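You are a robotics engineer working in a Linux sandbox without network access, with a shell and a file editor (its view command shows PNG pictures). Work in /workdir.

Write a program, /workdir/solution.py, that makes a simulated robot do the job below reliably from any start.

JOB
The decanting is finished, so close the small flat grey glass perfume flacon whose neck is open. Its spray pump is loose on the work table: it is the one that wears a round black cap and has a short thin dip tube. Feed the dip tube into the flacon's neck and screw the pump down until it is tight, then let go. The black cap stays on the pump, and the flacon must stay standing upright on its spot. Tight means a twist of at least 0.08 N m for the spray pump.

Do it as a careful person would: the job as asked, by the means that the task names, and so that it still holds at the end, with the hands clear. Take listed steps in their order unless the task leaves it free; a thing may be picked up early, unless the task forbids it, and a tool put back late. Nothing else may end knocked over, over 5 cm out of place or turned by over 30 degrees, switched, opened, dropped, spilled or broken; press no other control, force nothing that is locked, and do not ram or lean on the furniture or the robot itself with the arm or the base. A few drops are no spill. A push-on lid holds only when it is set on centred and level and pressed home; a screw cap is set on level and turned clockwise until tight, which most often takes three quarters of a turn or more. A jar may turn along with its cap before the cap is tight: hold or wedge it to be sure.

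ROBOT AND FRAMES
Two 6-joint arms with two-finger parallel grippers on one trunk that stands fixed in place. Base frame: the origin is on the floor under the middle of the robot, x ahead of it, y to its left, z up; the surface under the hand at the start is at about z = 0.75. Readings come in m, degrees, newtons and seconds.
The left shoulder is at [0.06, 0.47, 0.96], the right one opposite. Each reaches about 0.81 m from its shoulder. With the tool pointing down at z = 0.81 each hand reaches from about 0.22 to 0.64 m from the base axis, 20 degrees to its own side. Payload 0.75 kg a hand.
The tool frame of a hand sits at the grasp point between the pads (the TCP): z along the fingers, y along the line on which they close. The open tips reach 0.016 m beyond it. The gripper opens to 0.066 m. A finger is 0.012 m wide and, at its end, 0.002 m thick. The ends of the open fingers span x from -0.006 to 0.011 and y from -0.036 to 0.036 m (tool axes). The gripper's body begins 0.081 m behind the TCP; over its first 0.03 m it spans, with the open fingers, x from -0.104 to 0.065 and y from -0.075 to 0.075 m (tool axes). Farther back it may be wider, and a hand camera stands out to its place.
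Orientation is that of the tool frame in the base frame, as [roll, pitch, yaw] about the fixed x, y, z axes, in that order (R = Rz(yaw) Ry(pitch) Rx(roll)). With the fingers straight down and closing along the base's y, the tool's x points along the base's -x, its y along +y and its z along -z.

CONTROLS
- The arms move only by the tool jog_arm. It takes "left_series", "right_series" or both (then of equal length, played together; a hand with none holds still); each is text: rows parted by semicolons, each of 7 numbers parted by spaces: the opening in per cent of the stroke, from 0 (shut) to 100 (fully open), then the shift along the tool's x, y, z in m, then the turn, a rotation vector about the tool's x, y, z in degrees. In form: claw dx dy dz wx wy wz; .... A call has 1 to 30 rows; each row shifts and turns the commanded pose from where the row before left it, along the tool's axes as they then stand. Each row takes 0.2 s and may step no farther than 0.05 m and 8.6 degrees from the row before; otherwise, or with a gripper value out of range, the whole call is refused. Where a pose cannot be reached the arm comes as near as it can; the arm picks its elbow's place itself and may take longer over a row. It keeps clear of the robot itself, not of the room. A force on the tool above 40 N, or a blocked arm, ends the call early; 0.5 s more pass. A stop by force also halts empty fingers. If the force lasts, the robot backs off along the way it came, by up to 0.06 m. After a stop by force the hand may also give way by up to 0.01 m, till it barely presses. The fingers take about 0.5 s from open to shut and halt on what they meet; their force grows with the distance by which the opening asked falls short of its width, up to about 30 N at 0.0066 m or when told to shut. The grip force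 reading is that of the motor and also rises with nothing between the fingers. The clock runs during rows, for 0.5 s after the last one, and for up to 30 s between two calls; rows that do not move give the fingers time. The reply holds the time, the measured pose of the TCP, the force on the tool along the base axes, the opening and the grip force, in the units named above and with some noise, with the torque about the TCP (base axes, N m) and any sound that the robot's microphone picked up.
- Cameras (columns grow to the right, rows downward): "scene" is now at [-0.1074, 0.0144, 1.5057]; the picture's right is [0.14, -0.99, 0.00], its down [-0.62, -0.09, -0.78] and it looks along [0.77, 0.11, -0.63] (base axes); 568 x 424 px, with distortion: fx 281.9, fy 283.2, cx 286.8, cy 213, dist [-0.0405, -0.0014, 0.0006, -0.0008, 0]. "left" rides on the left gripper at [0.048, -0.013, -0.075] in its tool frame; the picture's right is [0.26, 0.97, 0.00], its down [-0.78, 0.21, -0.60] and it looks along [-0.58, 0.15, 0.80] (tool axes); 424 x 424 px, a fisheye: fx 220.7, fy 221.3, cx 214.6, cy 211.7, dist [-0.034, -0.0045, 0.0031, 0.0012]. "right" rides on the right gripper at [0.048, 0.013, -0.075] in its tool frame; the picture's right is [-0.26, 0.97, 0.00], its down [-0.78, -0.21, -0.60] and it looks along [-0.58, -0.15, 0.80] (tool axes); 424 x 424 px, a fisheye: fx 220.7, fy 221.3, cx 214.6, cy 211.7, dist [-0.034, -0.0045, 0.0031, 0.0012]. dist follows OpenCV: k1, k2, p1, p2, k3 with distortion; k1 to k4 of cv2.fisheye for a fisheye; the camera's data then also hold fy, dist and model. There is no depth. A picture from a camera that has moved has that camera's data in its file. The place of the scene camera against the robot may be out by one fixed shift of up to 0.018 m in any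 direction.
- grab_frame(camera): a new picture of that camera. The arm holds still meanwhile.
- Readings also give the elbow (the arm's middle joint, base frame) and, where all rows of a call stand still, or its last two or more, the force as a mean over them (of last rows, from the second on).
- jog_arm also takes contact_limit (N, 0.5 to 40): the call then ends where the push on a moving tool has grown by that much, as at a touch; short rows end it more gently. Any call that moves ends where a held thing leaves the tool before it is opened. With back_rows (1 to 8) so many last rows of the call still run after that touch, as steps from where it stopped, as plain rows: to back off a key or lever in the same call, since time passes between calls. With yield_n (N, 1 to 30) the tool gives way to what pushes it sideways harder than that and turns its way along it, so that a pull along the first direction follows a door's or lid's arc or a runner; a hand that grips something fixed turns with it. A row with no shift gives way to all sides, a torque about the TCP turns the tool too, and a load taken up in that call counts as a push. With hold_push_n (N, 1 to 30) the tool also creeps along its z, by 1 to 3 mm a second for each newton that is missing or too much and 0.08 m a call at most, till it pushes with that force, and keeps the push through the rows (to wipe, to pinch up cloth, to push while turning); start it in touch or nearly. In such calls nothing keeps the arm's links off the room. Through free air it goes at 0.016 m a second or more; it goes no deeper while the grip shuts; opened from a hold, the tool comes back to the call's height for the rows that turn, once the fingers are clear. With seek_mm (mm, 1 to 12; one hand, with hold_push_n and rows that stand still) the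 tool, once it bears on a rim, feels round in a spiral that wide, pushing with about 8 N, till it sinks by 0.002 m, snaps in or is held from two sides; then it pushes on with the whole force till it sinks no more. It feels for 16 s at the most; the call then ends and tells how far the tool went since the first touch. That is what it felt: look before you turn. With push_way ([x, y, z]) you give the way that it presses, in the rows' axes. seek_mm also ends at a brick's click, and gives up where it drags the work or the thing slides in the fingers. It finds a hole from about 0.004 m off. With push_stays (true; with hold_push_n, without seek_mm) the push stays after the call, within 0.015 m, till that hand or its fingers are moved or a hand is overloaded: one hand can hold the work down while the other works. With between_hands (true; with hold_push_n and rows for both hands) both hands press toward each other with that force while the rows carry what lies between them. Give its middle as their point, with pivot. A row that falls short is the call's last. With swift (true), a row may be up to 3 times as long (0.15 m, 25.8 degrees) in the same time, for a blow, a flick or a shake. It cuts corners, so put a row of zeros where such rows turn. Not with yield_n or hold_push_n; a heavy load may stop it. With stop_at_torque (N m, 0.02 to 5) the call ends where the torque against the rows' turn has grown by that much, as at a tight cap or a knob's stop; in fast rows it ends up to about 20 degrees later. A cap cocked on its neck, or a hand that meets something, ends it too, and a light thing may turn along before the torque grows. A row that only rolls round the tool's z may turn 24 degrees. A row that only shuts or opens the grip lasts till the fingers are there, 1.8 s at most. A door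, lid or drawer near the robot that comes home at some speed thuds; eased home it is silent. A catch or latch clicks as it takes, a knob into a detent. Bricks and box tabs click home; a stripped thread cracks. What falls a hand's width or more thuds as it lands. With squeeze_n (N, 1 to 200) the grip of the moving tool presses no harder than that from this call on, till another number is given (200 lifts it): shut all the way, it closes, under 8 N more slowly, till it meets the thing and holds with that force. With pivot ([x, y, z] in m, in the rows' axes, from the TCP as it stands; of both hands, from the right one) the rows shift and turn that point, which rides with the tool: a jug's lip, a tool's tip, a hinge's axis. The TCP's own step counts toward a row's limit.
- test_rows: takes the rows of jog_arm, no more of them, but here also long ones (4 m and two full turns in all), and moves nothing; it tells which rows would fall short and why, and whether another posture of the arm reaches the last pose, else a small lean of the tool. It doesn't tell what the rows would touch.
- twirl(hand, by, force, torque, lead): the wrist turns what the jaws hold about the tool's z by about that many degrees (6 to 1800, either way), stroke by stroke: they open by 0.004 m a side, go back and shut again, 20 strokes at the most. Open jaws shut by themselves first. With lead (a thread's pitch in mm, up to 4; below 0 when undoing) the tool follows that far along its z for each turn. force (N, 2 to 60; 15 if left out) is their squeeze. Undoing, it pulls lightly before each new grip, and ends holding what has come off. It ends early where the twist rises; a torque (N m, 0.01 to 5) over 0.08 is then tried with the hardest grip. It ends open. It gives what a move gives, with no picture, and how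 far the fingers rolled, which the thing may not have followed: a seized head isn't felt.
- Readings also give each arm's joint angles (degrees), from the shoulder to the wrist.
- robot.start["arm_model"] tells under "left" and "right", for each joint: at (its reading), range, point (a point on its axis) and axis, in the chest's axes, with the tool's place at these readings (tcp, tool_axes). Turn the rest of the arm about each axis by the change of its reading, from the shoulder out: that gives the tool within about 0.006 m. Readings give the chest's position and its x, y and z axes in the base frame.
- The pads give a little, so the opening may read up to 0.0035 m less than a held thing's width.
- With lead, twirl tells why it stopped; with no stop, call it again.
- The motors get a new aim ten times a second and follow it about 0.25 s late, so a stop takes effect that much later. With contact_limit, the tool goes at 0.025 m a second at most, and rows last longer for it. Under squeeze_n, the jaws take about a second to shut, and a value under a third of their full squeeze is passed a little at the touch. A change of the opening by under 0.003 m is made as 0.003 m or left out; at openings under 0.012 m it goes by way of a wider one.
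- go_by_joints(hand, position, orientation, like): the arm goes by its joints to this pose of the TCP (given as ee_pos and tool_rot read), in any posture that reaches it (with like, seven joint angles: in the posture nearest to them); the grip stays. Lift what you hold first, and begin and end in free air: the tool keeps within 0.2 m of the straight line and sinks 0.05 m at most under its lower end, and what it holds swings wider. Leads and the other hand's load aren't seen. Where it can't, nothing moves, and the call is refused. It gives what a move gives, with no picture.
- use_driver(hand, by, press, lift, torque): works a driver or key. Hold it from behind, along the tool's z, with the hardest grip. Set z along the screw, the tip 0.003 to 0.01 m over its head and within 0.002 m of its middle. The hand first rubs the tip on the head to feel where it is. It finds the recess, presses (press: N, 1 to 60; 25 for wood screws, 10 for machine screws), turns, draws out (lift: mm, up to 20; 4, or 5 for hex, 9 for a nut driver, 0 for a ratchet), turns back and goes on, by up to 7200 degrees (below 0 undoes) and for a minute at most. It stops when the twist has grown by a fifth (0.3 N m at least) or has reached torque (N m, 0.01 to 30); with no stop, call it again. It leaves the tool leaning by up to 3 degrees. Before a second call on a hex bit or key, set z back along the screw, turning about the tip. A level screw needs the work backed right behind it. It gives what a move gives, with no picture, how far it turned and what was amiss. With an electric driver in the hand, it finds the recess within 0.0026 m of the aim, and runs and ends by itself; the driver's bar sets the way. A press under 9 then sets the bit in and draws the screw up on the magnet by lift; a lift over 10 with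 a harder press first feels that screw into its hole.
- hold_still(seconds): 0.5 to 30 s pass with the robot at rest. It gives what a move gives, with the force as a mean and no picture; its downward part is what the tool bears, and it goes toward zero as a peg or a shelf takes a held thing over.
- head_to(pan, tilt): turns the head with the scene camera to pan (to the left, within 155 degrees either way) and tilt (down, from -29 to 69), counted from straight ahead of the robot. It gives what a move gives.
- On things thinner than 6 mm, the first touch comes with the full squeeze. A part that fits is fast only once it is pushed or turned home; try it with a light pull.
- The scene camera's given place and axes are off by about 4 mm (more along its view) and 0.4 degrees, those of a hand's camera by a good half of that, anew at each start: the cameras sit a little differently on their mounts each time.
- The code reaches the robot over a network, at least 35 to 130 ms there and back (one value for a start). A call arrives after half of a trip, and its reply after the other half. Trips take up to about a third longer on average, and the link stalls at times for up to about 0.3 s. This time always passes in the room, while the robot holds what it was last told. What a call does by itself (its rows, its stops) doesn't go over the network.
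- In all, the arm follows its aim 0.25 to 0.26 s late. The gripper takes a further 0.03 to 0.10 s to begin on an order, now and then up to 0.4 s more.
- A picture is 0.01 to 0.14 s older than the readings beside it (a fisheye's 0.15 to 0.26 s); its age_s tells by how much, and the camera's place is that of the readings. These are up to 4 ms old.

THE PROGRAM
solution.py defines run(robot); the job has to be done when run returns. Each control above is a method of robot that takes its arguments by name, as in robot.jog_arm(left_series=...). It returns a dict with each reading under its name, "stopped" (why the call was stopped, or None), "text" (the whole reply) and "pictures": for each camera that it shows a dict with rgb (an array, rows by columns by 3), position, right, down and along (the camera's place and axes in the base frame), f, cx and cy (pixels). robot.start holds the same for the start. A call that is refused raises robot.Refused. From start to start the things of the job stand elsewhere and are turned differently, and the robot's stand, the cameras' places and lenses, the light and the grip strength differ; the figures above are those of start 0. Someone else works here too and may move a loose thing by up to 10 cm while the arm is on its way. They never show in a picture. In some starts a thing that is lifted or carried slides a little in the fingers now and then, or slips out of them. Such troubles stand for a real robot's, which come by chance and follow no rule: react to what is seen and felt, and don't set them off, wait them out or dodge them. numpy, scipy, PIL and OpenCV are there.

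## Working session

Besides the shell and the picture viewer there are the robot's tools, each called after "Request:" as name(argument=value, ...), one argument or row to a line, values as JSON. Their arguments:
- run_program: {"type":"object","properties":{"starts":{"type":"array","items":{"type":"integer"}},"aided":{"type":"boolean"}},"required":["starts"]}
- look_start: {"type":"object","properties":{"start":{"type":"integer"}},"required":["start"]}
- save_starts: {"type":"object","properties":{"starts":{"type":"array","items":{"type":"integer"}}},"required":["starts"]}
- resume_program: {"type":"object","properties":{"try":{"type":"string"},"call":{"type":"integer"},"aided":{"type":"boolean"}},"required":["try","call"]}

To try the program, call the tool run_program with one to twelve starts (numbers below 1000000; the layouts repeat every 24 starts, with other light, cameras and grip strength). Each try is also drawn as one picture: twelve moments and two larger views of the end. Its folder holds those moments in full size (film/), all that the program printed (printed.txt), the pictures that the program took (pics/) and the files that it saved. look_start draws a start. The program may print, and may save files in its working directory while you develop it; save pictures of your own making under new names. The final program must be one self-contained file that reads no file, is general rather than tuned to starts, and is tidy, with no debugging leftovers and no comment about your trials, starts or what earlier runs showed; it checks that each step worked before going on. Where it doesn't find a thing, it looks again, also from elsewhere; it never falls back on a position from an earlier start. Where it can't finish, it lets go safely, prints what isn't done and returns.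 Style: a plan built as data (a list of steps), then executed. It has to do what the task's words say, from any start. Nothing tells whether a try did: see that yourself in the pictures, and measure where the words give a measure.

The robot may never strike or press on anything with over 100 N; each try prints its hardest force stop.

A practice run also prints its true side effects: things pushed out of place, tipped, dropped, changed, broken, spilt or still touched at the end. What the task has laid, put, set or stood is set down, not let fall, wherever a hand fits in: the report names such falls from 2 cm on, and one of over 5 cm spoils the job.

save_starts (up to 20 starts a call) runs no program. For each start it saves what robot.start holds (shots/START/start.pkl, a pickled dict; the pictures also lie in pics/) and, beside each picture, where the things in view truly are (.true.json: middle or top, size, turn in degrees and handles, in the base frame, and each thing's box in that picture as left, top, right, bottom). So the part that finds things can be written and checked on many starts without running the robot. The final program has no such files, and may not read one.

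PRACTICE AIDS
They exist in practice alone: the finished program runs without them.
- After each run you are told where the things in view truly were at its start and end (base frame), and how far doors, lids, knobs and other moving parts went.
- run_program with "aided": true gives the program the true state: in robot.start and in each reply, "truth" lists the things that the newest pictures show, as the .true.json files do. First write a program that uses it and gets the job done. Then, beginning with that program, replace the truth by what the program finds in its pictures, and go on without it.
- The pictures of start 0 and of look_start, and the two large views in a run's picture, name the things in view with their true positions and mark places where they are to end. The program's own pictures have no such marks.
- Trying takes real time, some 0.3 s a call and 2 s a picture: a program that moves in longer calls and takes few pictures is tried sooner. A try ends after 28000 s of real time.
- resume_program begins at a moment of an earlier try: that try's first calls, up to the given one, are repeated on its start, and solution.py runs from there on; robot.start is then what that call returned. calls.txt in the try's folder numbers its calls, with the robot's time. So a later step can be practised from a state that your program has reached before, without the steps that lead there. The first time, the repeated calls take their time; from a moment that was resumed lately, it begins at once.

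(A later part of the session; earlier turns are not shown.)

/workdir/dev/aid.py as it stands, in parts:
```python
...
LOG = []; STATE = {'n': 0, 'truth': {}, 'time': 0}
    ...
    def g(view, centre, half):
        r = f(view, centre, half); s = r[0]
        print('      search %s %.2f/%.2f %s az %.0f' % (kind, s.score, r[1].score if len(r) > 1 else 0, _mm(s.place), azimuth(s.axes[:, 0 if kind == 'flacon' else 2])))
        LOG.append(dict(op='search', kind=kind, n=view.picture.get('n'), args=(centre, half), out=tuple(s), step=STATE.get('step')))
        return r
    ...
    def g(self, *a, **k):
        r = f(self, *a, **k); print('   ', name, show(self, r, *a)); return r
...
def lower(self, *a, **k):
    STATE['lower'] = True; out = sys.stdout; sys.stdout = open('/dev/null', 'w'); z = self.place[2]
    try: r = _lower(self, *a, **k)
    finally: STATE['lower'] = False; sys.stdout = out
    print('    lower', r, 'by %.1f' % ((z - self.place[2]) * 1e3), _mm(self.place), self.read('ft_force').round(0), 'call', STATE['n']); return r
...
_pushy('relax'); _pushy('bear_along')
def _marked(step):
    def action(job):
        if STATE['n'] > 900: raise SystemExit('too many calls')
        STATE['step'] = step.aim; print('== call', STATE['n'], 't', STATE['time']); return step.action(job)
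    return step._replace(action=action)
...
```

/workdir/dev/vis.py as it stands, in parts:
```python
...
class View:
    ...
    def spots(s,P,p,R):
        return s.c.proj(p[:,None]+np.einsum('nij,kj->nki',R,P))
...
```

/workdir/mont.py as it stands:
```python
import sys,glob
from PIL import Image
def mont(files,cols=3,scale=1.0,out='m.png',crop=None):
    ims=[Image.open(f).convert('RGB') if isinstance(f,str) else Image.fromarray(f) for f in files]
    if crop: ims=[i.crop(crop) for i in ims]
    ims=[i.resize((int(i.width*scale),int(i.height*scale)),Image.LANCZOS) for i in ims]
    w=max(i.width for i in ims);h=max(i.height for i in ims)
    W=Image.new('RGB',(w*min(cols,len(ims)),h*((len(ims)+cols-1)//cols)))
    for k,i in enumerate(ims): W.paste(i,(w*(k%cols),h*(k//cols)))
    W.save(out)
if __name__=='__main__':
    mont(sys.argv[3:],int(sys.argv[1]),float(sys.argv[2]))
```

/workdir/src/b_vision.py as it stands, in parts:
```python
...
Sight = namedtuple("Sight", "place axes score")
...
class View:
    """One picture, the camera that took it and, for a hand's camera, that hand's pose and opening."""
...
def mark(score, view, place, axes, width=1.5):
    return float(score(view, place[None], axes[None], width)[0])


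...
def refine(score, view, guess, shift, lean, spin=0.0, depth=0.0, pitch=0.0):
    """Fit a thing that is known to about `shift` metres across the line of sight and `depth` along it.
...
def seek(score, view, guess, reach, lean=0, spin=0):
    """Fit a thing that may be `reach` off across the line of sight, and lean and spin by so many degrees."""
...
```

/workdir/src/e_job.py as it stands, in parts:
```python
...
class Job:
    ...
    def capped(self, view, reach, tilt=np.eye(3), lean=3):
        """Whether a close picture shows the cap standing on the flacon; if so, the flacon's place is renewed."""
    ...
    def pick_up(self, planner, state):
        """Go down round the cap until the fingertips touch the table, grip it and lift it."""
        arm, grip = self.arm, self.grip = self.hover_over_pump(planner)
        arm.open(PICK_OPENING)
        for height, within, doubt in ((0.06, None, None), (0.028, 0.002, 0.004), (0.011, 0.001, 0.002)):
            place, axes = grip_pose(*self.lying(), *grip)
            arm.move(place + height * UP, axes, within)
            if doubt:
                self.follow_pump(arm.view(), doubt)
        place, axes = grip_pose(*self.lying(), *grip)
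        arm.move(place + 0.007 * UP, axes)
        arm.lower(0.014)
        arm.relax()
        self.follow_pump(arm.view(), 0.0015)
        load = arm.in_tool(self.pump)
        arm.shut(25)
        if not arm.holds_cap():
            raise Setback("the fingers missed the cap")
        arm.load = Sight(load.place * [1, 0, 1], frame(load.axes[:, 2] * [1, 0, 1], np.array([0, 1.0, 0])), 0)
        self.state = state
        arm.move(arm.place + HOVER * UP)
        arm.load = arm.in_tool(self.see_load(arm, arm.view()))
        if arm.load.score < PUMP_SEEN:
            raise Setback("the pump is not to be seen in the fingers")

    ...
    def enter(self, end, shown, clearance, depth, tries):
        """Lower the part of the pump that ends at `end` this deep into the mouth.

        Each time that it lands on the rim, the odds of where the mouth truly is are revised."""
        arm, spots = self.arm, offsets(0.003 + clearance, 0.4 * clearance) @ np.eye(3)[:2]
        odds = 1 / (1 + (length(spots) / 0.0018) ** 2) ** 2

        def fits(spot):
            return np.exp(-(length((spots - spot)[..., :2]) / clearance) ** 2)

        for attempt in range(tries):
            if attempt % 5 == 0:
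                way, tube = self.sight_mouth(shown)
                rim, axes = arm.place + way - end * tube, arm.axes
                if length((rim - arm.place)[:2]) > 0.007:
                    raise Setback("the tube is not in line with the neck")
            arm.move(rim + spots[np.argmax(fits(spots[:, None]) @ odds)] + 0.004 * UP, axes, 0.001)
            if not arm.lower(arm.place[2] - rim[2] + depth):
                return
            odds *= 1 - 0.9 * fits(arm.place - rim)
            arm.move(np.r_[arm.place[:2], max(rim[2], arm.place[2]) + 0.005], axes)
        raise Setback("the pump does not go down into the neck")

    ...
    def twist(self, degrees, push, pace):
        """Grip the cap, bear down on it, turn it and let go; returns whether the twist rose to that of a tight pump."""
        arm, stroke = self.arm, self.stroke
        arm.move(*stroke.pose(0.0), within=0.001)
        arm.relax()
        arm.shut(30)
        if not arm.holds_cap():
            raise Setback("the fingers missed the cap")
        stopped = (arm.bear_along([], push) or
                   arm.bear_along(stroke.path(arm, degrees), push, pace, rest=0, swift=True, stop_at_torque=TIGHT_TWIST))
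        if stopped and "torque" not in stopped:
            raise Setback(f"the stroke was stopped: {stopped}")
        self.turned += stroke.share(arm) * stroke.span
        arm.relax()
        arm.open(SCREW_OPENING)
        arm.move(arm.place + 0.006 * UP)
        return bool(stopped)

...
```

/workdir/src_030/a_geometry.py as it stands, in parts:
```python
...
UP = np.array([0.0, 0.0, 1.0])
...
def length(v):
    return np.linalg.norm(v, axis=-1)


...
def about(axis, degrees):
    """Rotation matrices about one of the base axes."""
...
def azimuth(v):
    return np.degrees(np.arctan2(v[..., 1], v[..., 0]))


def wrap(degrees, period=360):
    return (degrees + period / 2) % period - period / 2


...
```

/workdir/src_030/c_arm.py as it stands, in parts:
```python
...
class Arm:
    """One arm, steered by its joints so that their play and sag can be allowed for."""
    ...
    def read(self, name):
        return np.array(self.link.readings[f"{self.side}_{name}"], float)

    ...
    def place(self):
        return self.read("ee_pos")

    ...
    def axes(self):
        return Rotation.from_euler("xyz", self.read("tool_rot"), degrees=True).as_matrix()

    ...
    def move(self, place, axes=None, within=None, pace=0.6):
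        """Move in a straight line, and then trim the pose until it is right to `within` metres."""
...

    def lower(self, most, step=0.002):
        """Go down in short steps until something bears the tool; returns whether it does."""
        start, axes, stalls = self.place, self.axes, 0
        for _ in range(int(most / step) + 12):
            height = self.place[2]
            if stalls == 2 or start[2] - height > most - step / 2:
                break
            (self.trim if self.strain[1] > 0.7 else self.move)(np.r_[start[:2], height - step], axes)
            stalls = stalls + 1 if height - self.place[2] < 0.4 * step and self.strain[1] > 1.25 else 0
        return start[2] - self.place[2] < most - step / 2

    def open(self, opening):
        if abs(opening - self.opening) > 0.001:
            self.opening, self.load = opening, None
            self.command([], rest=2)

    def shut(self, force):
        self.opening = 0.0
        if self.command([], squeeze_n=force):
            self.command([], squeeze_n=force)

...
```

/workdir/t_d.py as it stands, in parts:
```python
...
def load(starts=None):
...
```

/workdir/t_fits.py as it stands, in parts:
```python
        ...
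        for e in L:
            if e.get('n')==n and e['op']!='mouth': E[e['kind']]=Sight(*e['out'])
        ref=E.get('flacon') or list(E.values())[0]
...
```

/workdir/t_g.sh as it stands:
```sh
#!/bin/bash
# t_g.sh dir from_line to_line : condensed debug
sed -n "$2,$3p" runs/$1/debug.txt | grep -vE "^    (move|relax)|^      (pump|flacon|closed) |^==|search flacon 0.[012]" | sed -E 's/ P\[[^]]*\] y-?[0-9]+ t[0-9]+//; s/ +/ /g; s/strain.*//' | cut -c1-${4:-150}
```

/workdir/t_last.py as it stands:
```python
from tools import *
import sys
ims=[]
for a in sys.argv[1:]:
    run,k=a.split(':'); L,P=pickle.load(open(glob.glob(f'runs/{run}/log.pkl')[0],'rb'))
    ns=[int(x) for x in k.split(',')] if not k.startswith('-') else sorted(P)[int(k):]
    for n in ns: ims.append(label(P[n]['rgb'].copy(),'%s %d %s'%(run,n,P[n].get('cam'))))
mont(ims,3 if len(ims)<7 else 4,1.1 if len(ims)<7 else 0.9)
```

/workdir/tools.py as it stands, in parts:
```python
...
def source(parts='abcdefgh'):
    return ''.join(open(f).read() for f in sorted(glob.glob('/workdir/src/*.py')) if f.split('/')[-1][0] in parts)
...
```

```bash
cd /workdir && cat > t_c2.py <<'E'
"replay logged capped() calls with the present vision"
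from tools import *
import sys
exec(source('ab'))
for run in sys.argv[1:]:
    L,P=pickle.load(open(glob.glob(f'runs/{run}/log.pkl')[0],'rb')); rows=[]
    for i,e in enumerate(L):
        if e['op']=='seek' and e['kind']=='closed':
            p=P[e['n']]; v=View(p,p.get('hand')); g=Sight(*e['guess']); tilt=g.axes@about('z',-azimuth(g.axes[:,0])); lean=L[i+1]['args'][1]
            f=seek(closed_score,v,g,e['args'][0],spin=20); f=f._replace(axes=tilt@about('z',azimuth(f.axes[:,0])))
            f=refine(closed_score,v,f,0.0015,lean,spin=3,depth=0.005,pitch=lean); old=Sight(*L[i+1]['out']); T=p['truth']
            if 'F' not in T: continue
            on='C' in T and length(T['C'][0]-T['F'][0]-0.034*UP)<0.004
            print(run,e['n'],p['cam'][0],'ON ' if on else 'off','cap %.2f body %.2f'%(mark(capped_score,v,*f[:2]),mark(body_score,v,*f[:2])),'new-old',((f.place-old.place)*1e3).round(1),'yaw err new %.0f old %.0f'%tuple(wrap(azimuth(s.axes[:,0])-T['F'][1],180) for s in(f,old)),'lean',np.degrees(f.axes[:2,2]).round(0),np.degrees(old.axes[:2,2]).round(0))
E
export OMP_NUM_THREADS=1 OPENBLAS_NUM_THREADS=1; ls runs | tail -32 | tr '\n' ' '; python t_c2.py 030_start49 030_start54 '029*'
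```

```text
022_start31 022_start47 023_start26 024_start26 024_start33 025_start26 026_start26 027_start26 028_start24 028_start30 028_start47 029_start47 030_start48 030_start49 030_start50 030_start51 030_start52 030_start53 030_start54 030_start55 031_start72 031_start73 031_start74 031_start75 031_start76 031_start77 031_start78 031_start79 031_start80 031_start81 031_start82 031_start83 030_start49 141 r ON  cap 0.63 body 0.50 new-old [-3.2 -1.2  9.3] yaw err new 3 old 3 lean [-4.  2.] [-4.  5.]
030_start49 143 r ON  cap 0.61 body 0.58 new-old [-1.8 -0.8  4.4] yaw err new 2 old 1 lean [-3.  2.] [-4.  5.]
030_start49 149 r ON  cap 0.68 body 0.55 new-old [ 0.  -0.3  0.1] yaw err new 5 old 3 lean [-2.  3.] [-2.  2.]
030_start49 152 r ON  cap 0.69 body 0.61 new-old [ 0.  -0.1  0.2] yaw err new 2 old 1 lean [-3.  0.] [-2. -0.]
030_start49 155 r ON  cap 0.72 body 0.54 new-old [ 0.1 -0.9  2.1] yaw err new 5 old 12 lean [-3.  3.] [-4.  3.]
030_start49 158 r ON  cap 0.70 body 0.54 new-old [ 0.6 -0.7  2.1] yaw err new 1 old 13 lean [-4.  0.] [-3.  2.]
030_start49 172 r ON  cap 0.69 body 0.52 new-old [ 0.  -0.6  0.3] yaw err new 7 old 12 lean [-3.  2.] [-2.  1.]
030_start49 185 r ON  cap 0.68 body 0.53 new-old [-0.2 -0.4  0.4] yaw err new 6 old 11 lean [-3.  1.] [-3.  1.]
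030_start49 198 r ON  cap 0.71 body 0.55 new-old [ 0.6 -0.8  2. ] yaw err new 0 old 11 lean [-5.  1.] [-3.  1.]
030_start49 212 r ON  cap 0.68 body 0.47 new-old [ 0.7 -0.1  0.6] yaw err new -0 old 14 lean [-5.  1.] [-2.  2.]
030_start49 226 r ON  cap 0.71 body 0.57 new-old [-0.1 -0.3  0.3] yaw err new 5 old 9 lean [-4.  1.] [-4.  1.]
030_start49 237 r ON  cap 0.69 body 0.50 new-old [ 0.1 -0.5  0.5] yaw err new 2 old -0 lean [-4.  1.] [-4.  1.]
030_start49 241 r ON  cap 0.59 body 0.61 new-old [-0.  -4.8 10.6] yaw err new 1 old 7 lean [-5. -1.] [-4.  3.]
030_start54 345 l ON  cap 0.73 body 0.45 new-old [-1.3  0.8  2.4] yaw err new -0 old -0 lean [2. 0.] [ 2. -1.]
030_start54 347 l ON  cap 0.76 body 0.56 new-old [-1.1  0.4  1.3] yaw err new 0 old 4 lean [ 2. -0.] [ 2. -1.]
030_start54 351 l ON  cap 0.78 body 0.55 new-old [ 0.2 -0.2 -0.8] yaw err new 3 old -2 lean [3. 0.] [2. 0.]
030_start54 353 l ON  cap 0.81 body 0.60 new-old [-0.   0.5  0.8] yaw err new 4 old 3 lean [2. 4.] [2. 2.]
030_start54 355 l ON  cap 0.77 body 0.56 new-old [-0.5 -0.3 -0.3] yaw err new 3 old 11 lean [4. 1.] [2. 1.]
030_start54 358 l ON  cap 0.77 body 0.53 new-old [-0.4 -0.3 -0.3] yaw err new 3 old 12 lean [3. 1.] [2. 1.]
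030_start54 372 l ON  cap 0.82 body 0.51 new-old [ 0.1  0.1 -0.3] yaw err new 12 old 13 lean [3. 1.] [2. 1.]
030_start54 386 l ON  cap 0.76 body 0.57 new-old [-0.7 -0.2  0.3] yaw err new 7 old 12 lean [ 3. -0.] [2. 0.]
030_start54 396 l ON  cap 0.78 body 0.54 new-old [-2.3 -0.5  2.2] yaw err new 11 old 2 lean [2. 1.] [-0.  3.]
030_start54 410 l ON  cap 0.77 body 0.51 new-old [ 0.  -0.  -0.3] yaw err new 7 old 10 lean [2. 1.] [2. 1.]
030_start54 424 l ON  cap 0.74 body 0.52 new-old [-0.4 -0.8  0.6] yaw err new 6 old 6 lean [1. 1.] [ 1. -0.]
030_start54 428 l ON  cap 0.65 body 0.47 new-old [-1.5  0.   1.9] yaw err new 7 old 6 lean [ 1. -1.] [-1. -1.]
029* 7 l ON  cap 0.01 body 0.54 new-old [-3.7  7.7  4.6] yaw err new 18 old 17 lean [4. 2.] [4. 1.]
029* 35 l ON  cap 0.01 body 0.53 new-old [-1.4  2.9  0.5] yaw err new 17 old 17 lean [4. 2.] [4. 2.]
029* 65 l ON  cap 0.02 body 0.52 new-old [-2.2  3.1  0.4] yaw err new 18 old 18 lean [4. 2.] [6. 1.]
029* 78 l ON  cap 0.00 body 0.54 new-old [-4.1  7.1  4. ] yaw err new 17 old 15 lean [4. 2.] [5. 3.]
029* 106 l ON  cap 0.01 body 0.52 new-old [-2.7  4.9  2.3] yaw err new 17 old 16 lean [4. 2.] [5. 2.]
029* 135 l ON  cap 0.00 body 0.51 new-old [-2.3  4.3  2.1] yaw err new 16 old 15 lean [3. 3.] [3. 3.]
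029* 163 l ON  cap 0.00 body 0.53 new-old [-5.3 11.7 10.2] yaw err new 18 old 17 lean [5. 1.] [2. 2.]
029* 176 l ON  cap 0.00 body 0.53 new-old [-3.  6.  3.] yaw err new 18 old 17 lean [5. 1.] [5. 1.]
029* 219 l ON  cap 0.75 body 0.40 new-old [-4.   8.7  5.4] yaw err new -3 old 1 lean [1. 4.] [-0.  3.]
029* 222 r ON  cap 0.85 body 0.26 new-old [ 1.   0.3 -0.6] yaw err new 5 old 1 lean [2. 1.] [3. 0.]
029* 227 r ON  cap 0.83 body 0.35 new-old [-1.3 -1.1  0.9] yaw err new 3 old 7 lean [3. 2.] [2. 1.]
029* 237 r ON  cap 0.82 body 0.37 new-old [ 3.   1.7 -1.5] yaw err new -6 old -0 lean [1. 2.] [ 2. -0.]
029* 241 r ON  cap 0.67 body 0.46 new-old [ 1.8 -0.2 -1.2] yaw err new 6 old -14 lean [3. 2.] [3. 2.]
029* 244 r ON  cap 0.88 body 0.50 new-old [ 0.   0.2 -0.1] yaw err new -1 old -0 lean [2. 0.] [3. 1.]
029* 247 r ON  cap 0.91 body 0.43 new-old [ 0.   0.1 -0.1] yaw err new -2 old 1 lean [2. 1.] [3. 1.]
029* 257 r ON  cap 0.90 body 0.54 new-old [-0.3 -0.6  0.3] yaw err new -0 old 1 lean [3. 1.] [3. 1.]
029* 269 r ON  cap 0.92 body 0.49 new-old [-0.3 -0.8  0.3] yaw err new -2 old -0 lean [3. 2.] [3. 1.]
029* 283 r ON  cap 0.93 body 0.48 new-old [ 0.3  0.6 -0.5] yaw err new -1 old -0 lean [4. 1.] [3. 1.]
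029* 297 r ON  cap 0.93 body 0.64 new-old [ 0.3  0.5 -0.5] yaw err new -1 old 0 lean [3. 1.] [3. 1.]
029* 309 r ON  cap 0.92 body 0.62 new-old [ 0.3  0.8 -0.5] yaw err new -0 old 0 lean [3. 1.] [3. 1.]
029* 320 r ON  cap 0.92 body 0.57 new-old [-0.5 -0.1  0. ] yaw err new -1 old -6 lean [4. 1.] [2. 2.]
029* 334 r ON  cap 0.89 body 0.61 new-old [ 0.1  0.1 -0.1] yaw err new -2 old -2 lean [4. 0.] [3. 1.]
029* 345 r ON  cap 0.90 body 0.51 new-old [-0.2 -0.6  0.2] yaw err new -3 old 0 lean [5. 1.] [ 5. -1.]
029* 359 r ON  cap 0.90 body 0.44 new-old [-0.1 -0.2  0.2] yaw err new -3 old -5 lean [4. 0.] [4. 0.]
029* 363 r ON  cap 0.73 body 0.35 new-old [ 0.  -0.9  1.6] yaw err new -2 old 5 lean [ 5. -1.] [ 6. -1.]
```

```bash
cd /workdir && python t_sum.py 030 | cut -c1-170 | uniq; grep -n "setback\|^[a-z]" runs/030_start51/debug.txt | head -50 | tr '\n' ';'
```

```text
48  L0  NO  369 543s | all 106mm  153° t90 | feed 104mm  155° t90 probes 1 3 | screw  0mm    0° t0 []  0 capz 761
         setback: the neck or the tube is out of sight
         setback: the flacon is not where it was seen
         setback: the neck or the tube is out of sight
         setback: the flacon is not to be seen on the table
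49  L1  OK  238 312s | all 15mm  -12° t2 | feed  5mm   -2° t2 probes 1 2 | screw 13mm  -10° t0 [('r', '150', 0)] ('572', 'False') 6 capz 809
50  L2  NO  337 487s | all 195mm  -46° t99 | feed 195mm  -46° t99 probes 1 8 | screw  0mm    0° t0 []  0 capz 777
         setback: the neck or the tube is out of sight
         setback: the flacon is not to be seen on the table
         setback: the left arm was stopped: stopped in row 27 (left hand): the force on the tool passed its limit at 40 N (the readings are
51  L3  NO  309 547s | all  4mm    2° t11 | feed  4mm    1° t11 probes 1 6 | screw  0mm    0° t0 []  0 capz 764
         setback: there is no room or reach to take the pump
         setback: the left arm was stopped: stopped in row 12 (left hand): the held thing left the tool; the commanded pose is now the meas
         setback: the neck or the tube is out of sight
         setback: the pump is not where it was seen
         setback: the pump is not to be seen on the table
         setback: the pump is not where it was seen
         setback: the pump is not to be seen on the table
         setback: the pump is not where it was seen
52  L4  NO  136 162s | all 139mm  153° t90 | feed 139mm  153° t90 probes 1 3 | screw  0mm    0° t0 []  0 capz 761
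         setback: the neck or the tube is out of sight
         setback: there is no room or reach to look at the table
         setback: the pump is not where it was seen
53  L5  NO  273 434s | all 189mm  157° t90 | feed 189mm  157° t90 probes 1 3 | screw  0mm    0° t0 []  0 capz 761
         setback: the neck or the tube is out of sight
         setback: the flacon is not to be seen on the table
         setback: the pump is not where it was seen
54  L6  OK  425 539s | all  7mm  -51° t1 | feed  4mm    0° t1 probes 1 11 | screw  4mm  -51° t0 [('l', '120', 20)] ('488', 'False') 5 capz 809
         setback: the neck or the tube is out of sight
55  L7  NO  880 1211s | all 27mm   -8° t90 | feed 27mm   -8° t90 probes 12 19 | screw  0mm    0° t0 []  0 capz 760
         setback: the pump does not go down into the neck
         setback: the neck or the tube is out of sight
         setback: the flacon is not where it was seen
         setback: the pump does not go down into the neck
         setback: the flacon is not where it was seen
         setback: the neck or the tube is out of sight
         Traceback (most recent call last):
1:raise the hands;3:look at the neck;5:find the flacon;11:find the pump;16:take the pump to move it;19:setback: there is no room or reach to take the pump;20:raise the hands;22:look at the neck;24:find the flacon;30:find the pump;35:take the pump to move it;60:lay the pump within reach;63:setback: the left arm was stopped: stopped in row 12 (left hand): the held thing left the tool; the commanded pose is now the measured one;64:raise the hands;68:look at the neck;70:find the flacon;76:find the pump;83:take the pump to feed it;108:hold the pump over the neck;120:aim the tube at the mouth;139:feed the tube into the neck;151:sink the pump onto the neck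;171:setback: the neck or the tube is out of sight;172:raise the hands;175:find the flacon;181:hold the pump over the neck;193:aim the tube at the mouth;212:feed the tube into the neck;224:sink the pump onto the neck;244:setback: the neck or the tube is out of sight;245:raise the hands;248:find the flacon;254:lay the pump within reach;266:setback: the pump is not where it was seen;267:raise the hands;270:look at the neck;276:find the flacon;282:find the pump;307:setback: the pump is not to be seen on the table;308:raise the hands;310:look at the neck;316:find the flacon;322:find the pump;336:take the pump to feed it;342:setback: the pump is not where it was seen;343:raise the hands;346:look at the neck;352:find the flacon;358:find the pump;383:setback: the pump is not to be seen on the table;
```

```bash
cd /workdir && ./t_g.sh 030_start51 5 66 190; echo ...; sed -n 238,266p runs/030_start51/debug.txt | cut -c1-190; python t_last.py '029*:7,35' 030_start51:-1
```

```text
find the flacon
 [4 t=7] scene F[439 66 776] y-93 t0
 search flacon 0.61/0.25 [440.9 70.1 802.1] az 107
 [6 t=10] left C[481 58 760] y-164 t90 F[439 66 776] y-93 t0
 search flacon 0.53/0.03 [435.6 68.9 792.1] az 90
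find the pump
 search pump 0.55/0.38 [473.7 45.9 761.2] az -178
 search pump 1.01/0.56 [476.3 63.1 749.2] az 108
 plan_feed_grip (np.float64(inf), 'left')
take the pump to move it
 plan_carry (np.float64(inf), 'left', [-50, 0, -16])
setback: there is no room or reach to take the pump
raise the hands
look at the neck
find the flacon
 [9 t=16] scene F[439 66 776] y-93 t0
 search flacon 0.60/0.20 [439.6 71.7 802.1] az 102
 [11 t=20] left C[481 58 760] y-164 t90 F[439 66 776] y-93 t0
 search flacon 0.55/0.05 [435.3 69.1 792.4] az 90
find the pump
 search pump 0.42/0.40 [465.9 56.4 761.1] az -166
 search pump 1.05/0.61 [476.7 63.3 748.6] az 108
 plan_feed_grip (np.float64(inf), 'left')
take the pump to move it
 plan_carry (np.float64(12.2), 'left', [-15, 0, 16])
 [13 t=28] left C[481 58 760] y-164 t90 F[439 66 776] y-93 t0
 search pump 1.01/0.10 [478.1 59.7 759.1] az 110
 search flacon 0.54/0.36 [432.7 68.3 798.3] az 88
 plan_carry (np.float64(9.9), 'left', [-15, 0, 16])
 [17 t=33] left C[481 58 760] y-164 t90 F[439 66 776] y-93 t0
 [21 t=36] left C[481 58 760] y-164 t90 F[437 66 777] y-93 t3
 lower True by 1.4 [482.6 66.7 774.4] [-23. 21. 10.] call 31
 [33 t=47] left C[481 58 760] y-164 t90 F[434 66 777] y-93 t8
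 shut ('left', 0.0204, array([0.4835, 0.0661, 0.7743]), array([11. , -7.4, 0.4]))
 [36 t=50] left C[481 59 834] y-163 t90 F[438 66 776] y-92 t0
lay the pump within reach
 [37] stop stopped in row 12 (left hand): the held thing left the tool; the commanded pose is now the measured one None
setback: the left arm was stopped: stopped in row 12 (left hand): the held thing left the tool; the commanded pose is now the measured one
raise the hands
...
      flacon 0.81 moved [-0.9  1.1 -4.4] err [  4.  -18.1  -1.8] ax [ 0.02 -0.11  0.99] yaw -0
      pump 0.16 moved [-2.  -0.2  1.6] err [6.2 4.2 6.1] ax [-0.02  0.05 -1.  ] 
      pump 0.20 moved [-5.8 -0.2  1.8] err [2.3 4.3 6.3] ax [ 0.06  0.04 -1.  ] 
  [167 t=208] right C[434  61 815] y9 t68 F[439  73 780] y-91 t11 P[438  84 806] y9 t68
      flacon 0.58 moved [-0.5  5.3 -0.8] err [  6.4   4.9 -16.1] ax [-0.1  -0.02  1.  ] yaw 3
      pump 0.46 moved [0.6 0.8 1. ] err [ 13.3  13.2 -14.8] ax [-0.13  0.06 -0.99] 
setback: the neck or the tube is out of sight
raise the hands
== call 167 t 208.2
    move left to [443.6  72.9 885. ] miss [ 4.8  4.  -3.8] F [ -3.   1. -10.] call 168
find the flacon
== call 168 t 210.5
  [172 t=222] scene C[ 292  362 1020] y40 t114 F[439  70 776] y-91 t0 P[ 272  372 1031] y40 t114
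      search flacon 0.57/0.21 [436.5  74.3 802. ] az 90
  [174 t=226] right C[ 292  363 1020] y40 t114 F[439  70 776] y-91 t0 P[ 271  373 1030] y40 t114
      search flacon 0.62/0.01 [439.1  82.7 799.1] az 84
lay the pump within reach
== call 174 t 226.5
  [177 t=237] left C[457 233 858] y109 t147 F[439  70 776] y-91 t0 P[448 223 879] y109 t147
      pump 0.05 moved [ 1.9  1.1 -0.2] err [ 2.8 -2.6  8.7] ax [-0.53 -0.85 -0.04] 
      pump 0.86 moved [ 2.6  4.1 -0.5] err [3.5 0.5 8.5] ax [-0.65 -0.73 -0.21] 
    move left to [451.1 242.  781.6] miss [5.8 5.  3. ] F [-5.  2.  7.] call 178
    lower True by 0.1 [458.1 246.2 784.5] [-10.   4.  11.] call 180
    relax [458.1 246.2 784.5] [-10.   4.  11.] -> [459.1 245.3 784.6] [ 2.  1. -1.] strain [ 0.4 -0.  -0.4 -1.7  0.3  0.1] call 181
    move left to [459.2 244.9 859.9] miss [-1.7  0.1 -3.1] F [ -2.  -0. -11.] call 184
  [185 t=246] left C[458 251 764] y105 t180 F[439  70 776] y-91 t0 P[458 251 789] y105 t180
      search pump 0.34/0.31 [455.6 241.6 763.5] az -89
      search pump 0.34/0.31 [455.6 241.6 763.5] az -89
setback: the pump is not where it was seen
```

View /workdir/m.png

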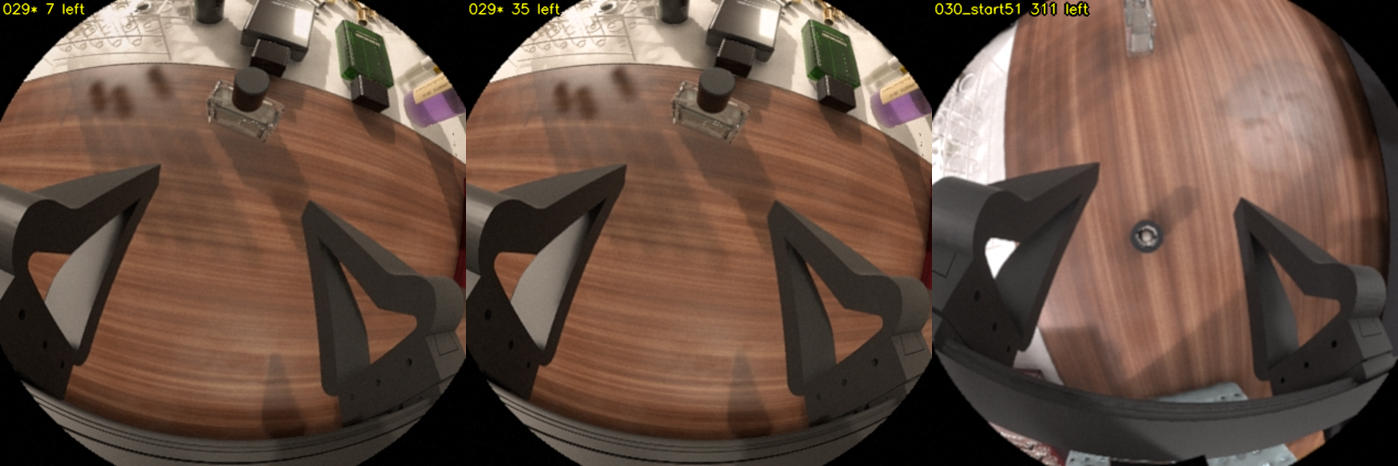

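```bash
cd /workdir && sed -n 193,238p runs/030_start51/debug.txt | cut -c1-175 | grep -v "^      "; python t_fits.py '029*:7' 0.07; cp m.png m1.png; python t_fits.py 030_start51:141,142,166,167 0.06
```

```text
aim the tube at the mouth
== call 127 t 175.9
  [128 t=176] left C[438  50 873] y36 t5 F[439  66 776] y-92 t0 P[439  51 848] y36 t5
  [129 t=176] right C[438  50 873] y36 t5 F[439  66 776] y-92 t0 P[439  51 848] y36 t5
    sight_mouth way [ -1.6  18.8 -66.1] tube [ 0.012 -0.04  -0.999] TRUE [  1.  16. -71.] [ 0.04  0.04 -1.  ] t5 ERR [-2.6  2.8  4.9]
    move left to [444.1  74.9 878.2] miss [ 0.6 -0.5  0.5] F [ 9. -6. -7.] call 133
  [134 t=181] left C[437  69 864] y37 t7 F[439  66 776] y-92 t0 P[438  71 839] y37 t7
  [135 t=181] right C[437  69 864] y37 t7 F[439  66 776] y-92 t0 P[438  71 839] y37 t7
    sight_mouth way [  0.3  -0.3 -57.2] tube [ 0.023 -0.001 -1.   ] TRUE [  2.  -3. -62.] [ 0.04  0.08 -1.  ] t7 ERR [-1.7  2.7  4.8]
feed the tube into the neck
== call 135 t 180.7
  [136 t=181] left C[437  69 864] y37 t7 F[439  66 776] y-92 t0 P[438  71 839] y37 t7
  [137 t=181] right C[437  69 864] y37 t7 F[439  66 776] y-92 t0 P[438  71 839] y37 t7
    sight_mouth way [  1.4  -0.4 -57.2] tube [ 0.034 -0.013 -0.999] TRUE [  2.  -3. -62.] [ 0.04  0.08 -1.  ] t7 ERR [-0.6  2.6  4.8]
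    move left to [444.5  74.6 872.4] miss [0.7 0.3 0.3] F [-14.   9.   3.] call 142
    lower False by 17.3 [446.4  74.6 855.4] [-0. -1.  7.] call 153
sink the pump onto the neck
== call 153 t 197.2
  [154 t=197] left C[438  69 841] y36 t6 F[439  66 776] y-92 t0 P[440  72 816] y36 t7
  [155 t=197] right C[438  69 841] y36 t6 F[439  66 776] y-92 t0 P[440  72 816] y36 t7
    sight_mouth way [  0.4  -3.1 -35. ] tube [ 0.039  0.033 -0.999] TRUE [  1.  -3. -39.] [ 0.08  0.12 -0.99] t6 ERR [-0.6 -0.1  4. ]
    move left to [446.   70.8 846.3] miss [ -4.    3.8 -15.3] F [ 4. -5. 12.] call 160
    lower False by 0.0 [442.   74.6 831. ] [ 4. -5. 12.] call 160
    lower True by 3.9 [443.6  72.9 827.1] [-2. -4. 10.] call 165
  [166 t=208] left C[434  61 815] y9 t68 F[439  73 780] y-91 t11 P[438  84 806] y9 t68Traceback (most recent call last):
  File "/workdir/t_fits.py", line 10, in <module>
    v=View(P[n],P[n].get('hand')); E={}
           ~^^^
KeyError: 141
```

```bash
cd /workdir && grep -E "^ *(14[0-3]|15[2-9]|16[0-5])\b" runs/030_start51/calls.txt | cut -c1-330; python t_fits.py 030_start51:154,155,166,167 0.06; python - <<'E'
from PIL import Image
a=Image.open('/workdir/m.png');b=Image.open('/workdir/m1.png');W=Image.new('RGB',(a.width+b.width,a.height));W.paste(a,(0,0));W.paste(b,(a.width,0));W.save('/workdir/m.png')
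E
```

```text
140 184.6 s jog_arm
141 185.5 s jog_arm
142 186.5 s jog_arm
143 187.5 s jog_arm
152 196.2 s jog_arm
153 197.2 s jog_arm
154 197.2 s grab_frame
155 197.4 s grab_frame
156 198.7 s jog_arm
157 199.9 s jog_arm
158 201.0 s jog_arm
159 202.2 s jog_arm
160 203.2 s jog_arm
161 204.3 s jog_arm
162 205.3 s jog_arm
163 206.3 s jog_arm
164 207.3 s jog_arm
165 208.2 s jog_arm
```

View /workdir/m.png

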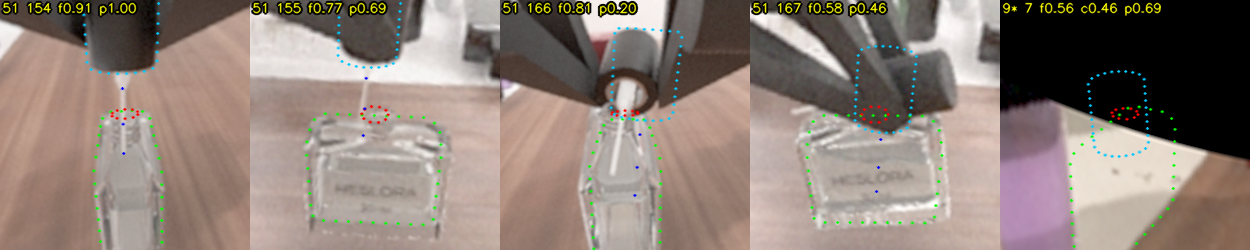

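```bash
cd /workdir && python - <<'E'
def rep(a,b):
    global s
    assert s.count(a)==1,(s.count(a),a); s=s.replace(a,b)
s=open('src/c_arm.py').read()
rep('''    def lower(self, most, step=0.002):
        """Go down in short steps until something bears the tool; returns whether it does."""
        start, axes, stalls = self.place, self.axes, 0
''','''    def lower(self, most, step=0.002, line=None):
        """Go down in short steps, along the plumb line of a pose, until something bears the tool; returns whether it does."""
        start, stalls = self.place, 0
        through, axes = line or (start, self.axes)
''')
rep("(np.r_[start[:2], height - step], axes)","(np.r_[through[:2], height - step], axes)")
open('src/c_arm.py','w').write(s)
s=open('src/e_job.py').read()
rep('''            arm.move(rim + spots[np.argmax(fits(spots[:, None]) @ odds)] + 0.004 * UP, axes, 0.001)
            if not arm.lower(arm.place[2] - rim[2] + depth):
                return
            odds *= 1 - 0.9 * fits(arm.place - rim)
            arm.move(np.r_[arm.place[:2], max(rim[2], arm.place[2]) + 0.005], axes)
''','''            spot = rim + spots[np.argmax(fits(spots[:, None]) @ odds)]
            if not arm.lower(arm.place[2] - rim[2] + depth, line=(spot, axes)):
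                return
            odds *= 1 - 0.9 * fits(arm.place - rim)
            arm.move(np.r_[arm.place[:2], max(rim[2], arm.place[2]) + 0.006], axes)
''')
rep("arm.shut(25)","arm.shut(30)")
open('src/e_job.py','w').write(s)
s=open('dev/aid.py').read()
rep("def _marked(step):","""_command = Arm.command
def command(self, aims, *a, **k):
    before = (self.aim.copy(), self.joints, self.place, self.strain); r = _command(self, aims, *a, **k)
    LOG.append(dict(op='cmd', n=STATE['n'], side=self.side, before=before, aim=self.aim.copy(), joints=self.joints, place=self.place, strain=self.strain, bias=self.bias.copy(), F=self.read('ft_force'), text=self.link.readings.get('text', '')[:200]))
    return r
Arm.command = command
def _marked(step):""")
open('dev/aid.py','w').write(s)
s=open('t_fits.py').read()
rep("e['op']!='mouth'","e['op'] not in('mouth','cmd')")
open('t_fits.py','w').write(s)
E
./build.sh aid
```

```text
1636 solution.py
```

Request:
run_program(
  starts=[50,51,53,55],
  aided=true,
)

```text
start 50: the program ran to its end; ended at 318 s after 226 calls; force stops 0; side effects: none; picture: runs/032_start50/film.png
truly, at the start (base frame, m): small perfume flacon middle [0.291, -0.074, 0.776], turned -40.0 degrees; toner cap middle [0.601, -0.264, 0.918], turned 178.0 degrees; toner bottle middle [0.601, -0.264, 0.835], turned 178.0 degrees; flacon cap middle [0.579, -0.179, 0.764], turned 93.0 degrees; sample cap middle [0.633, -0.239, 0.815], turned 90.0 degrees; white-capped sample tube middle [0.633, -0.239, 0.781], turned 90.0 degrees; spray pump middle [0.451, 0.031, 0.76], turned -114.0 degrees; flacon cap middle [0.583, -0.071, 0.764], turned 84.0 degrees; round flacon cap middle [0.474, 0.02, 0.76], turned -114.0 degrees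; green perfume flacon middle [0.631, -0.176, 0.764], turned 93.0 degrees; test tube middle [0.598, 0.092, 0.832], turned 90.0 degrees; test tube middle [0.6, 0.117, 0.832], turned 90.0 degrees; test tube middle [0.596, 0.067, 0.832], turned 90.0 degrees; test tube middle [0.602, 0.142, 0.832], turned 90.0 degrees; test tube middle [0.603, 0.167, 0.832], turned 90.0 degrees; black perfume flacon middle [0.636, -0.077, 0.764], turned 84.0 degrees
truly, at the end (base frame, m): small perfume flacon middle [0.289, -0.085, 0.776], turned -90.0 degrees; large storage basket middle [0.476, 0.482, 0.83], turned 89.0 degrees; lettered box lid middle [0.472, -0.504, 0.778], turned 91.0 degrees; toner cap middle [0.601, -0.264, 0.918], turned 178.0 degrees; flat gift box middle [0.472, -0.504, 0.77], turned 91.0 degrees; round flacon cap middle [0.289, -0.085, 0.809], turned -95.0 degrees; toner bottle middle [0.601, -0.264, 0.835], turned 178.0 degrees; slim glass vial middle [0.631, 0.365, 0.819], turned 88.0 degrees; slim glass vial middle [0.63, 0.346, 0.819], turned 88.0 degrees; test tube middle [0.603, 0.167, 0.832], turned 90.0 degrees; test tube middle [0.602, 0.142, 0.832], turned 90.0 degrees; flacon cap middle [0.579, -0.179, 0.764], turned 93.0 degrees; white-capped sample tube middle [0.633, -0.239, 0.781], turned 90.0 degrees; test tube middle [0.6, 0.117, 0.832], turned 90.0 degrees
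done: the pump is tight on the flacon

start 51: the program ran to its end; ended at 572 s after 435 calls; force stops 1, the hardest at 40 N; side effects: none; picture: runs/032_start51/film.png
truly, at the start (base frame, m): small perfume flacon middle [0.439, 0.066, 0.776], turned -93.0 degrees; toner cap middle [0.601, -0.214, 0.918], turned 178.0 degrees; round flacon cap middle [0.481, 0.058, 0.76], turned -164.0 degrees; flacon cap middle [0.583, -0.021, 0.764], turned 84.0 degrees; flacon cap middle [0.579, -0.129, 0.764], turned 93.0 degrees; toner bottle middle [0.601, -0.214, 0.835], turned 178.0 degrees; test tube middle [0.596, 0.117, 0.832], turned 90.0 degrees; test tube middle [0.603, 0.217, 0.832], turned 90.0 degrees; sample cap middle [0.633, -0.189, 0.815], turned 90.0 degrees; test tube middle [0.602, 0.192, 0.832], turned 90.0 degrees; test tube middle [0.6, 0.167, 0.832], turned 90.0 degrees; dropper cap middle [0.646, 0.05, 0.806], turned 125.0 degrees; test tube middle [0.598, 0.142, 0.832], turned 90.0 degrees; green perfume flacon middle [0.631, -0.126, 0.764], turned 93.0 degrees; black perfume flacon middle [0.636, -0.027, 0.764], turned 84.0 degrees; white-capped sample tube middle [0.633, -0.189, 0.781], turned 90.0 degrees
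truly, at the end (base frame, m): small perfume flacon middle [0.443, 0.059, 0.776], turned -133.0 degrees; lettered box lid middle [0.472, -0.454, 0.778], turned 91.0 degrees; large storage basket middle [0.476, 0.532, 0.83], turned 89.0 degrees; flat gift box middle [0.472, -0.454, 0.77], turned 91.0 degrees; toner cap middle [0.601, -0.214, 0.918], turned 178.0 degrees; test tube middle [0.603, 0.217, 0.832], turned 90.0 degrees; round flacon cap middle [0.443, 0.059, 0.808], turned -150.0 degrees; slim glass vial middle [0.63, 0.396, 0.819], turned 88.0 degrees; toner bottle middle [0.601, -0.214, 0.835], turned 178.0 degrees; test tube middle [0.602, 0.192, 0.832], turned 90.0 degrees; slim glass vial middle [0.631, 0.415, 0.819], turned 88.0 degrees; slim glass vial middle [0.633, 0.433, 0.819], turned 88.0 degrees; test tube middle [0.6, 0.167, 0.832], turned 90.0 degrees; slim glass vial middle [0.635, 0.452, 0.819], turned 88.0 degrees; slim glass vial middle [0.637, 0.471, 0.819], turned 88.0 degrees; test tube middle [0.598, 0.142, 0.832], turned 90.0 degrees
done: the pump is tight on the flacon

start 53: the program ran to its end; ended at 323 s after 239 calls; force stops 0; side effects: none; picture: runs/032_start53/film.png
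truly, at the start (base frame, m): small perfume flacon middle [0.419, -0.123, 0.776], turned -173.0 degrees; toner cap middle [0.651, -0.314, 0.918], turned 178.0 degrees; round flacon cap middle [0.524, -0.03, 0.76], turned -114.0 degrees; flacon cap middle [0.629, -0.229, 0.764], turned 93.0 degrees; toner bottle middle [0.651, -0.314, 0.835], turned 178.0 degrees; flacon cap middle [0.633, -0.121, 0.764], turned 84.0 degrees; test tube middle [0.648, 0.042, 0.832], turned 90.0 degrees; test tube middle [0.65, 0.067, 0.832], turned 90.0 degrees; test tube middle [0.646, 0.017, 0.832], turned 90.0 degrees; test tube middle [0.652, 0.092, 0.832], turned 90.0 degrees; test tube middle [0.653, 0.117, 0.832], turned 90.0 degrees; sample cap middle [0.683, -0.289, 0.815], turned 90.0 degrees; white-capped sample tube middle [0.683, -0.289, 0.781], turned 90.0 degrees; green perfume flacon middle [0.681, -0.226, 0.764], turned 93.0 degrees; dropper cap middle [0.696, -0.051, 0.806], turned 125.0 degrees; black perfume flacon middle [0.686, -0.127, 0.764], turned 84.0 degrees
truly, at the end (base frame, m): small perfume flacon middle [0.422, -0.122, 0.776], turned 123.0 degrees; large storage basket middle [0.526, 0.432, 0.83], turned 89.0 degrees; sample cap middle [0.54, 0.5, 0.818], turned 90.0 degrees; round flacon cap middle [0.422, -0.122, 0.809], turned 7.0 degrees; sample cap middle [0.565, 0.475, 0.818], turned 90.0 degrees; toner cap middle [0.651, -0.314, 0.918], turned 178.0 degrees; lettered box lid middle [0.522, -0.554, 0.778], turned 91.0 degrees; flat gift box middle [0.522, -0.554, 0.77], turned 91.0 degrees; toner bottle middle [0.651, -0.314, 0.835], turned 178.0 degrees
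truly, parts that move: silver button slides from 0 (shut) to 3 (open) mm: -0 at the start, -0 to -0 on the way, -0 at the end
done: the pump is tight on the flacon

start 55: the program ran to its end; ended at 424 s after 301 calls; force stops 0; side effects: none; picture: runs/032_start55/film.png
truly, at the start (base frame, m): small perfume flacon middle [0.559, -0.114, 0.776], turned -80.0 degrees; toner cap middle [0.651, -0.264, 0.918], turned 178.0 degrees; toner bottle middle [0.651, -0.264, 0.835], turned 178.0 degrees; flacon cap middle [0.629, -0.179, 0.764], turned 93.0 degrees; round flacon cap middle [0.524, 0.02, 0.76], turned -114.0 degrees; sample cap middle [0.683, -0.239, 0.815], turned 90.0 degrees; flacon cap middle [0.633, -0.071, 0.764], turned 84.0 degrees; white-capped sample tube middle [0.683, -0.239, 0.781], turned 90.0 degrees; green perfume flacon middle [0.681, -0.176, 0.764], turned 93.0 degrees; lettered box lid middle [0.522, -0.504, 0.778], turned 91.0 degrees; black perfume flacon middle [0.686, -0.077, 0.764], turned 84.0 degrees; flat gift box middle [0.522, -0.504, 0.77], turned 91.0 degrees; test tube middle [0.646, 0.067, 0.832], turned 90.0 degrees; dropper cap middle [0.696, -0.001, 0.806], turned 125.0 degrees; test tube middle [0.648, 0.092, 0.832], turned 90.0 degrees; dropper bottle middle [0.696, -0.001, 0.785], turned 125.0 degrees
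truly, at the end (base frame, m): small perfume flacon middle [0.518, -0.129, 0.776], turned -80.0 degrees; large storage basket middle [0.526, 0.482, 0.83], turned 89.0 degrees; lettered box lid middle [0.522, -0.504, 0.778], turned 91.0 degrees; flat gift box middle [0.522, -0.504, 0.77], turned 91.0 degrees; toner cap middle [0.651, -0.264, 0.918], turned 178.0 degrees; round flacon cap middle [0.518, -0.129, 0.809], turned -173.0 degrees; toner bottle middle [0.651, -0.264, 0.835], turned 178.0 degrees
truly, parts that move: silver button slides from 0 (shut) to 3 (open) mm: -0 at the start, -0 to -0 on the way, -0 at the end
done: the pump is tight on the flacon
```

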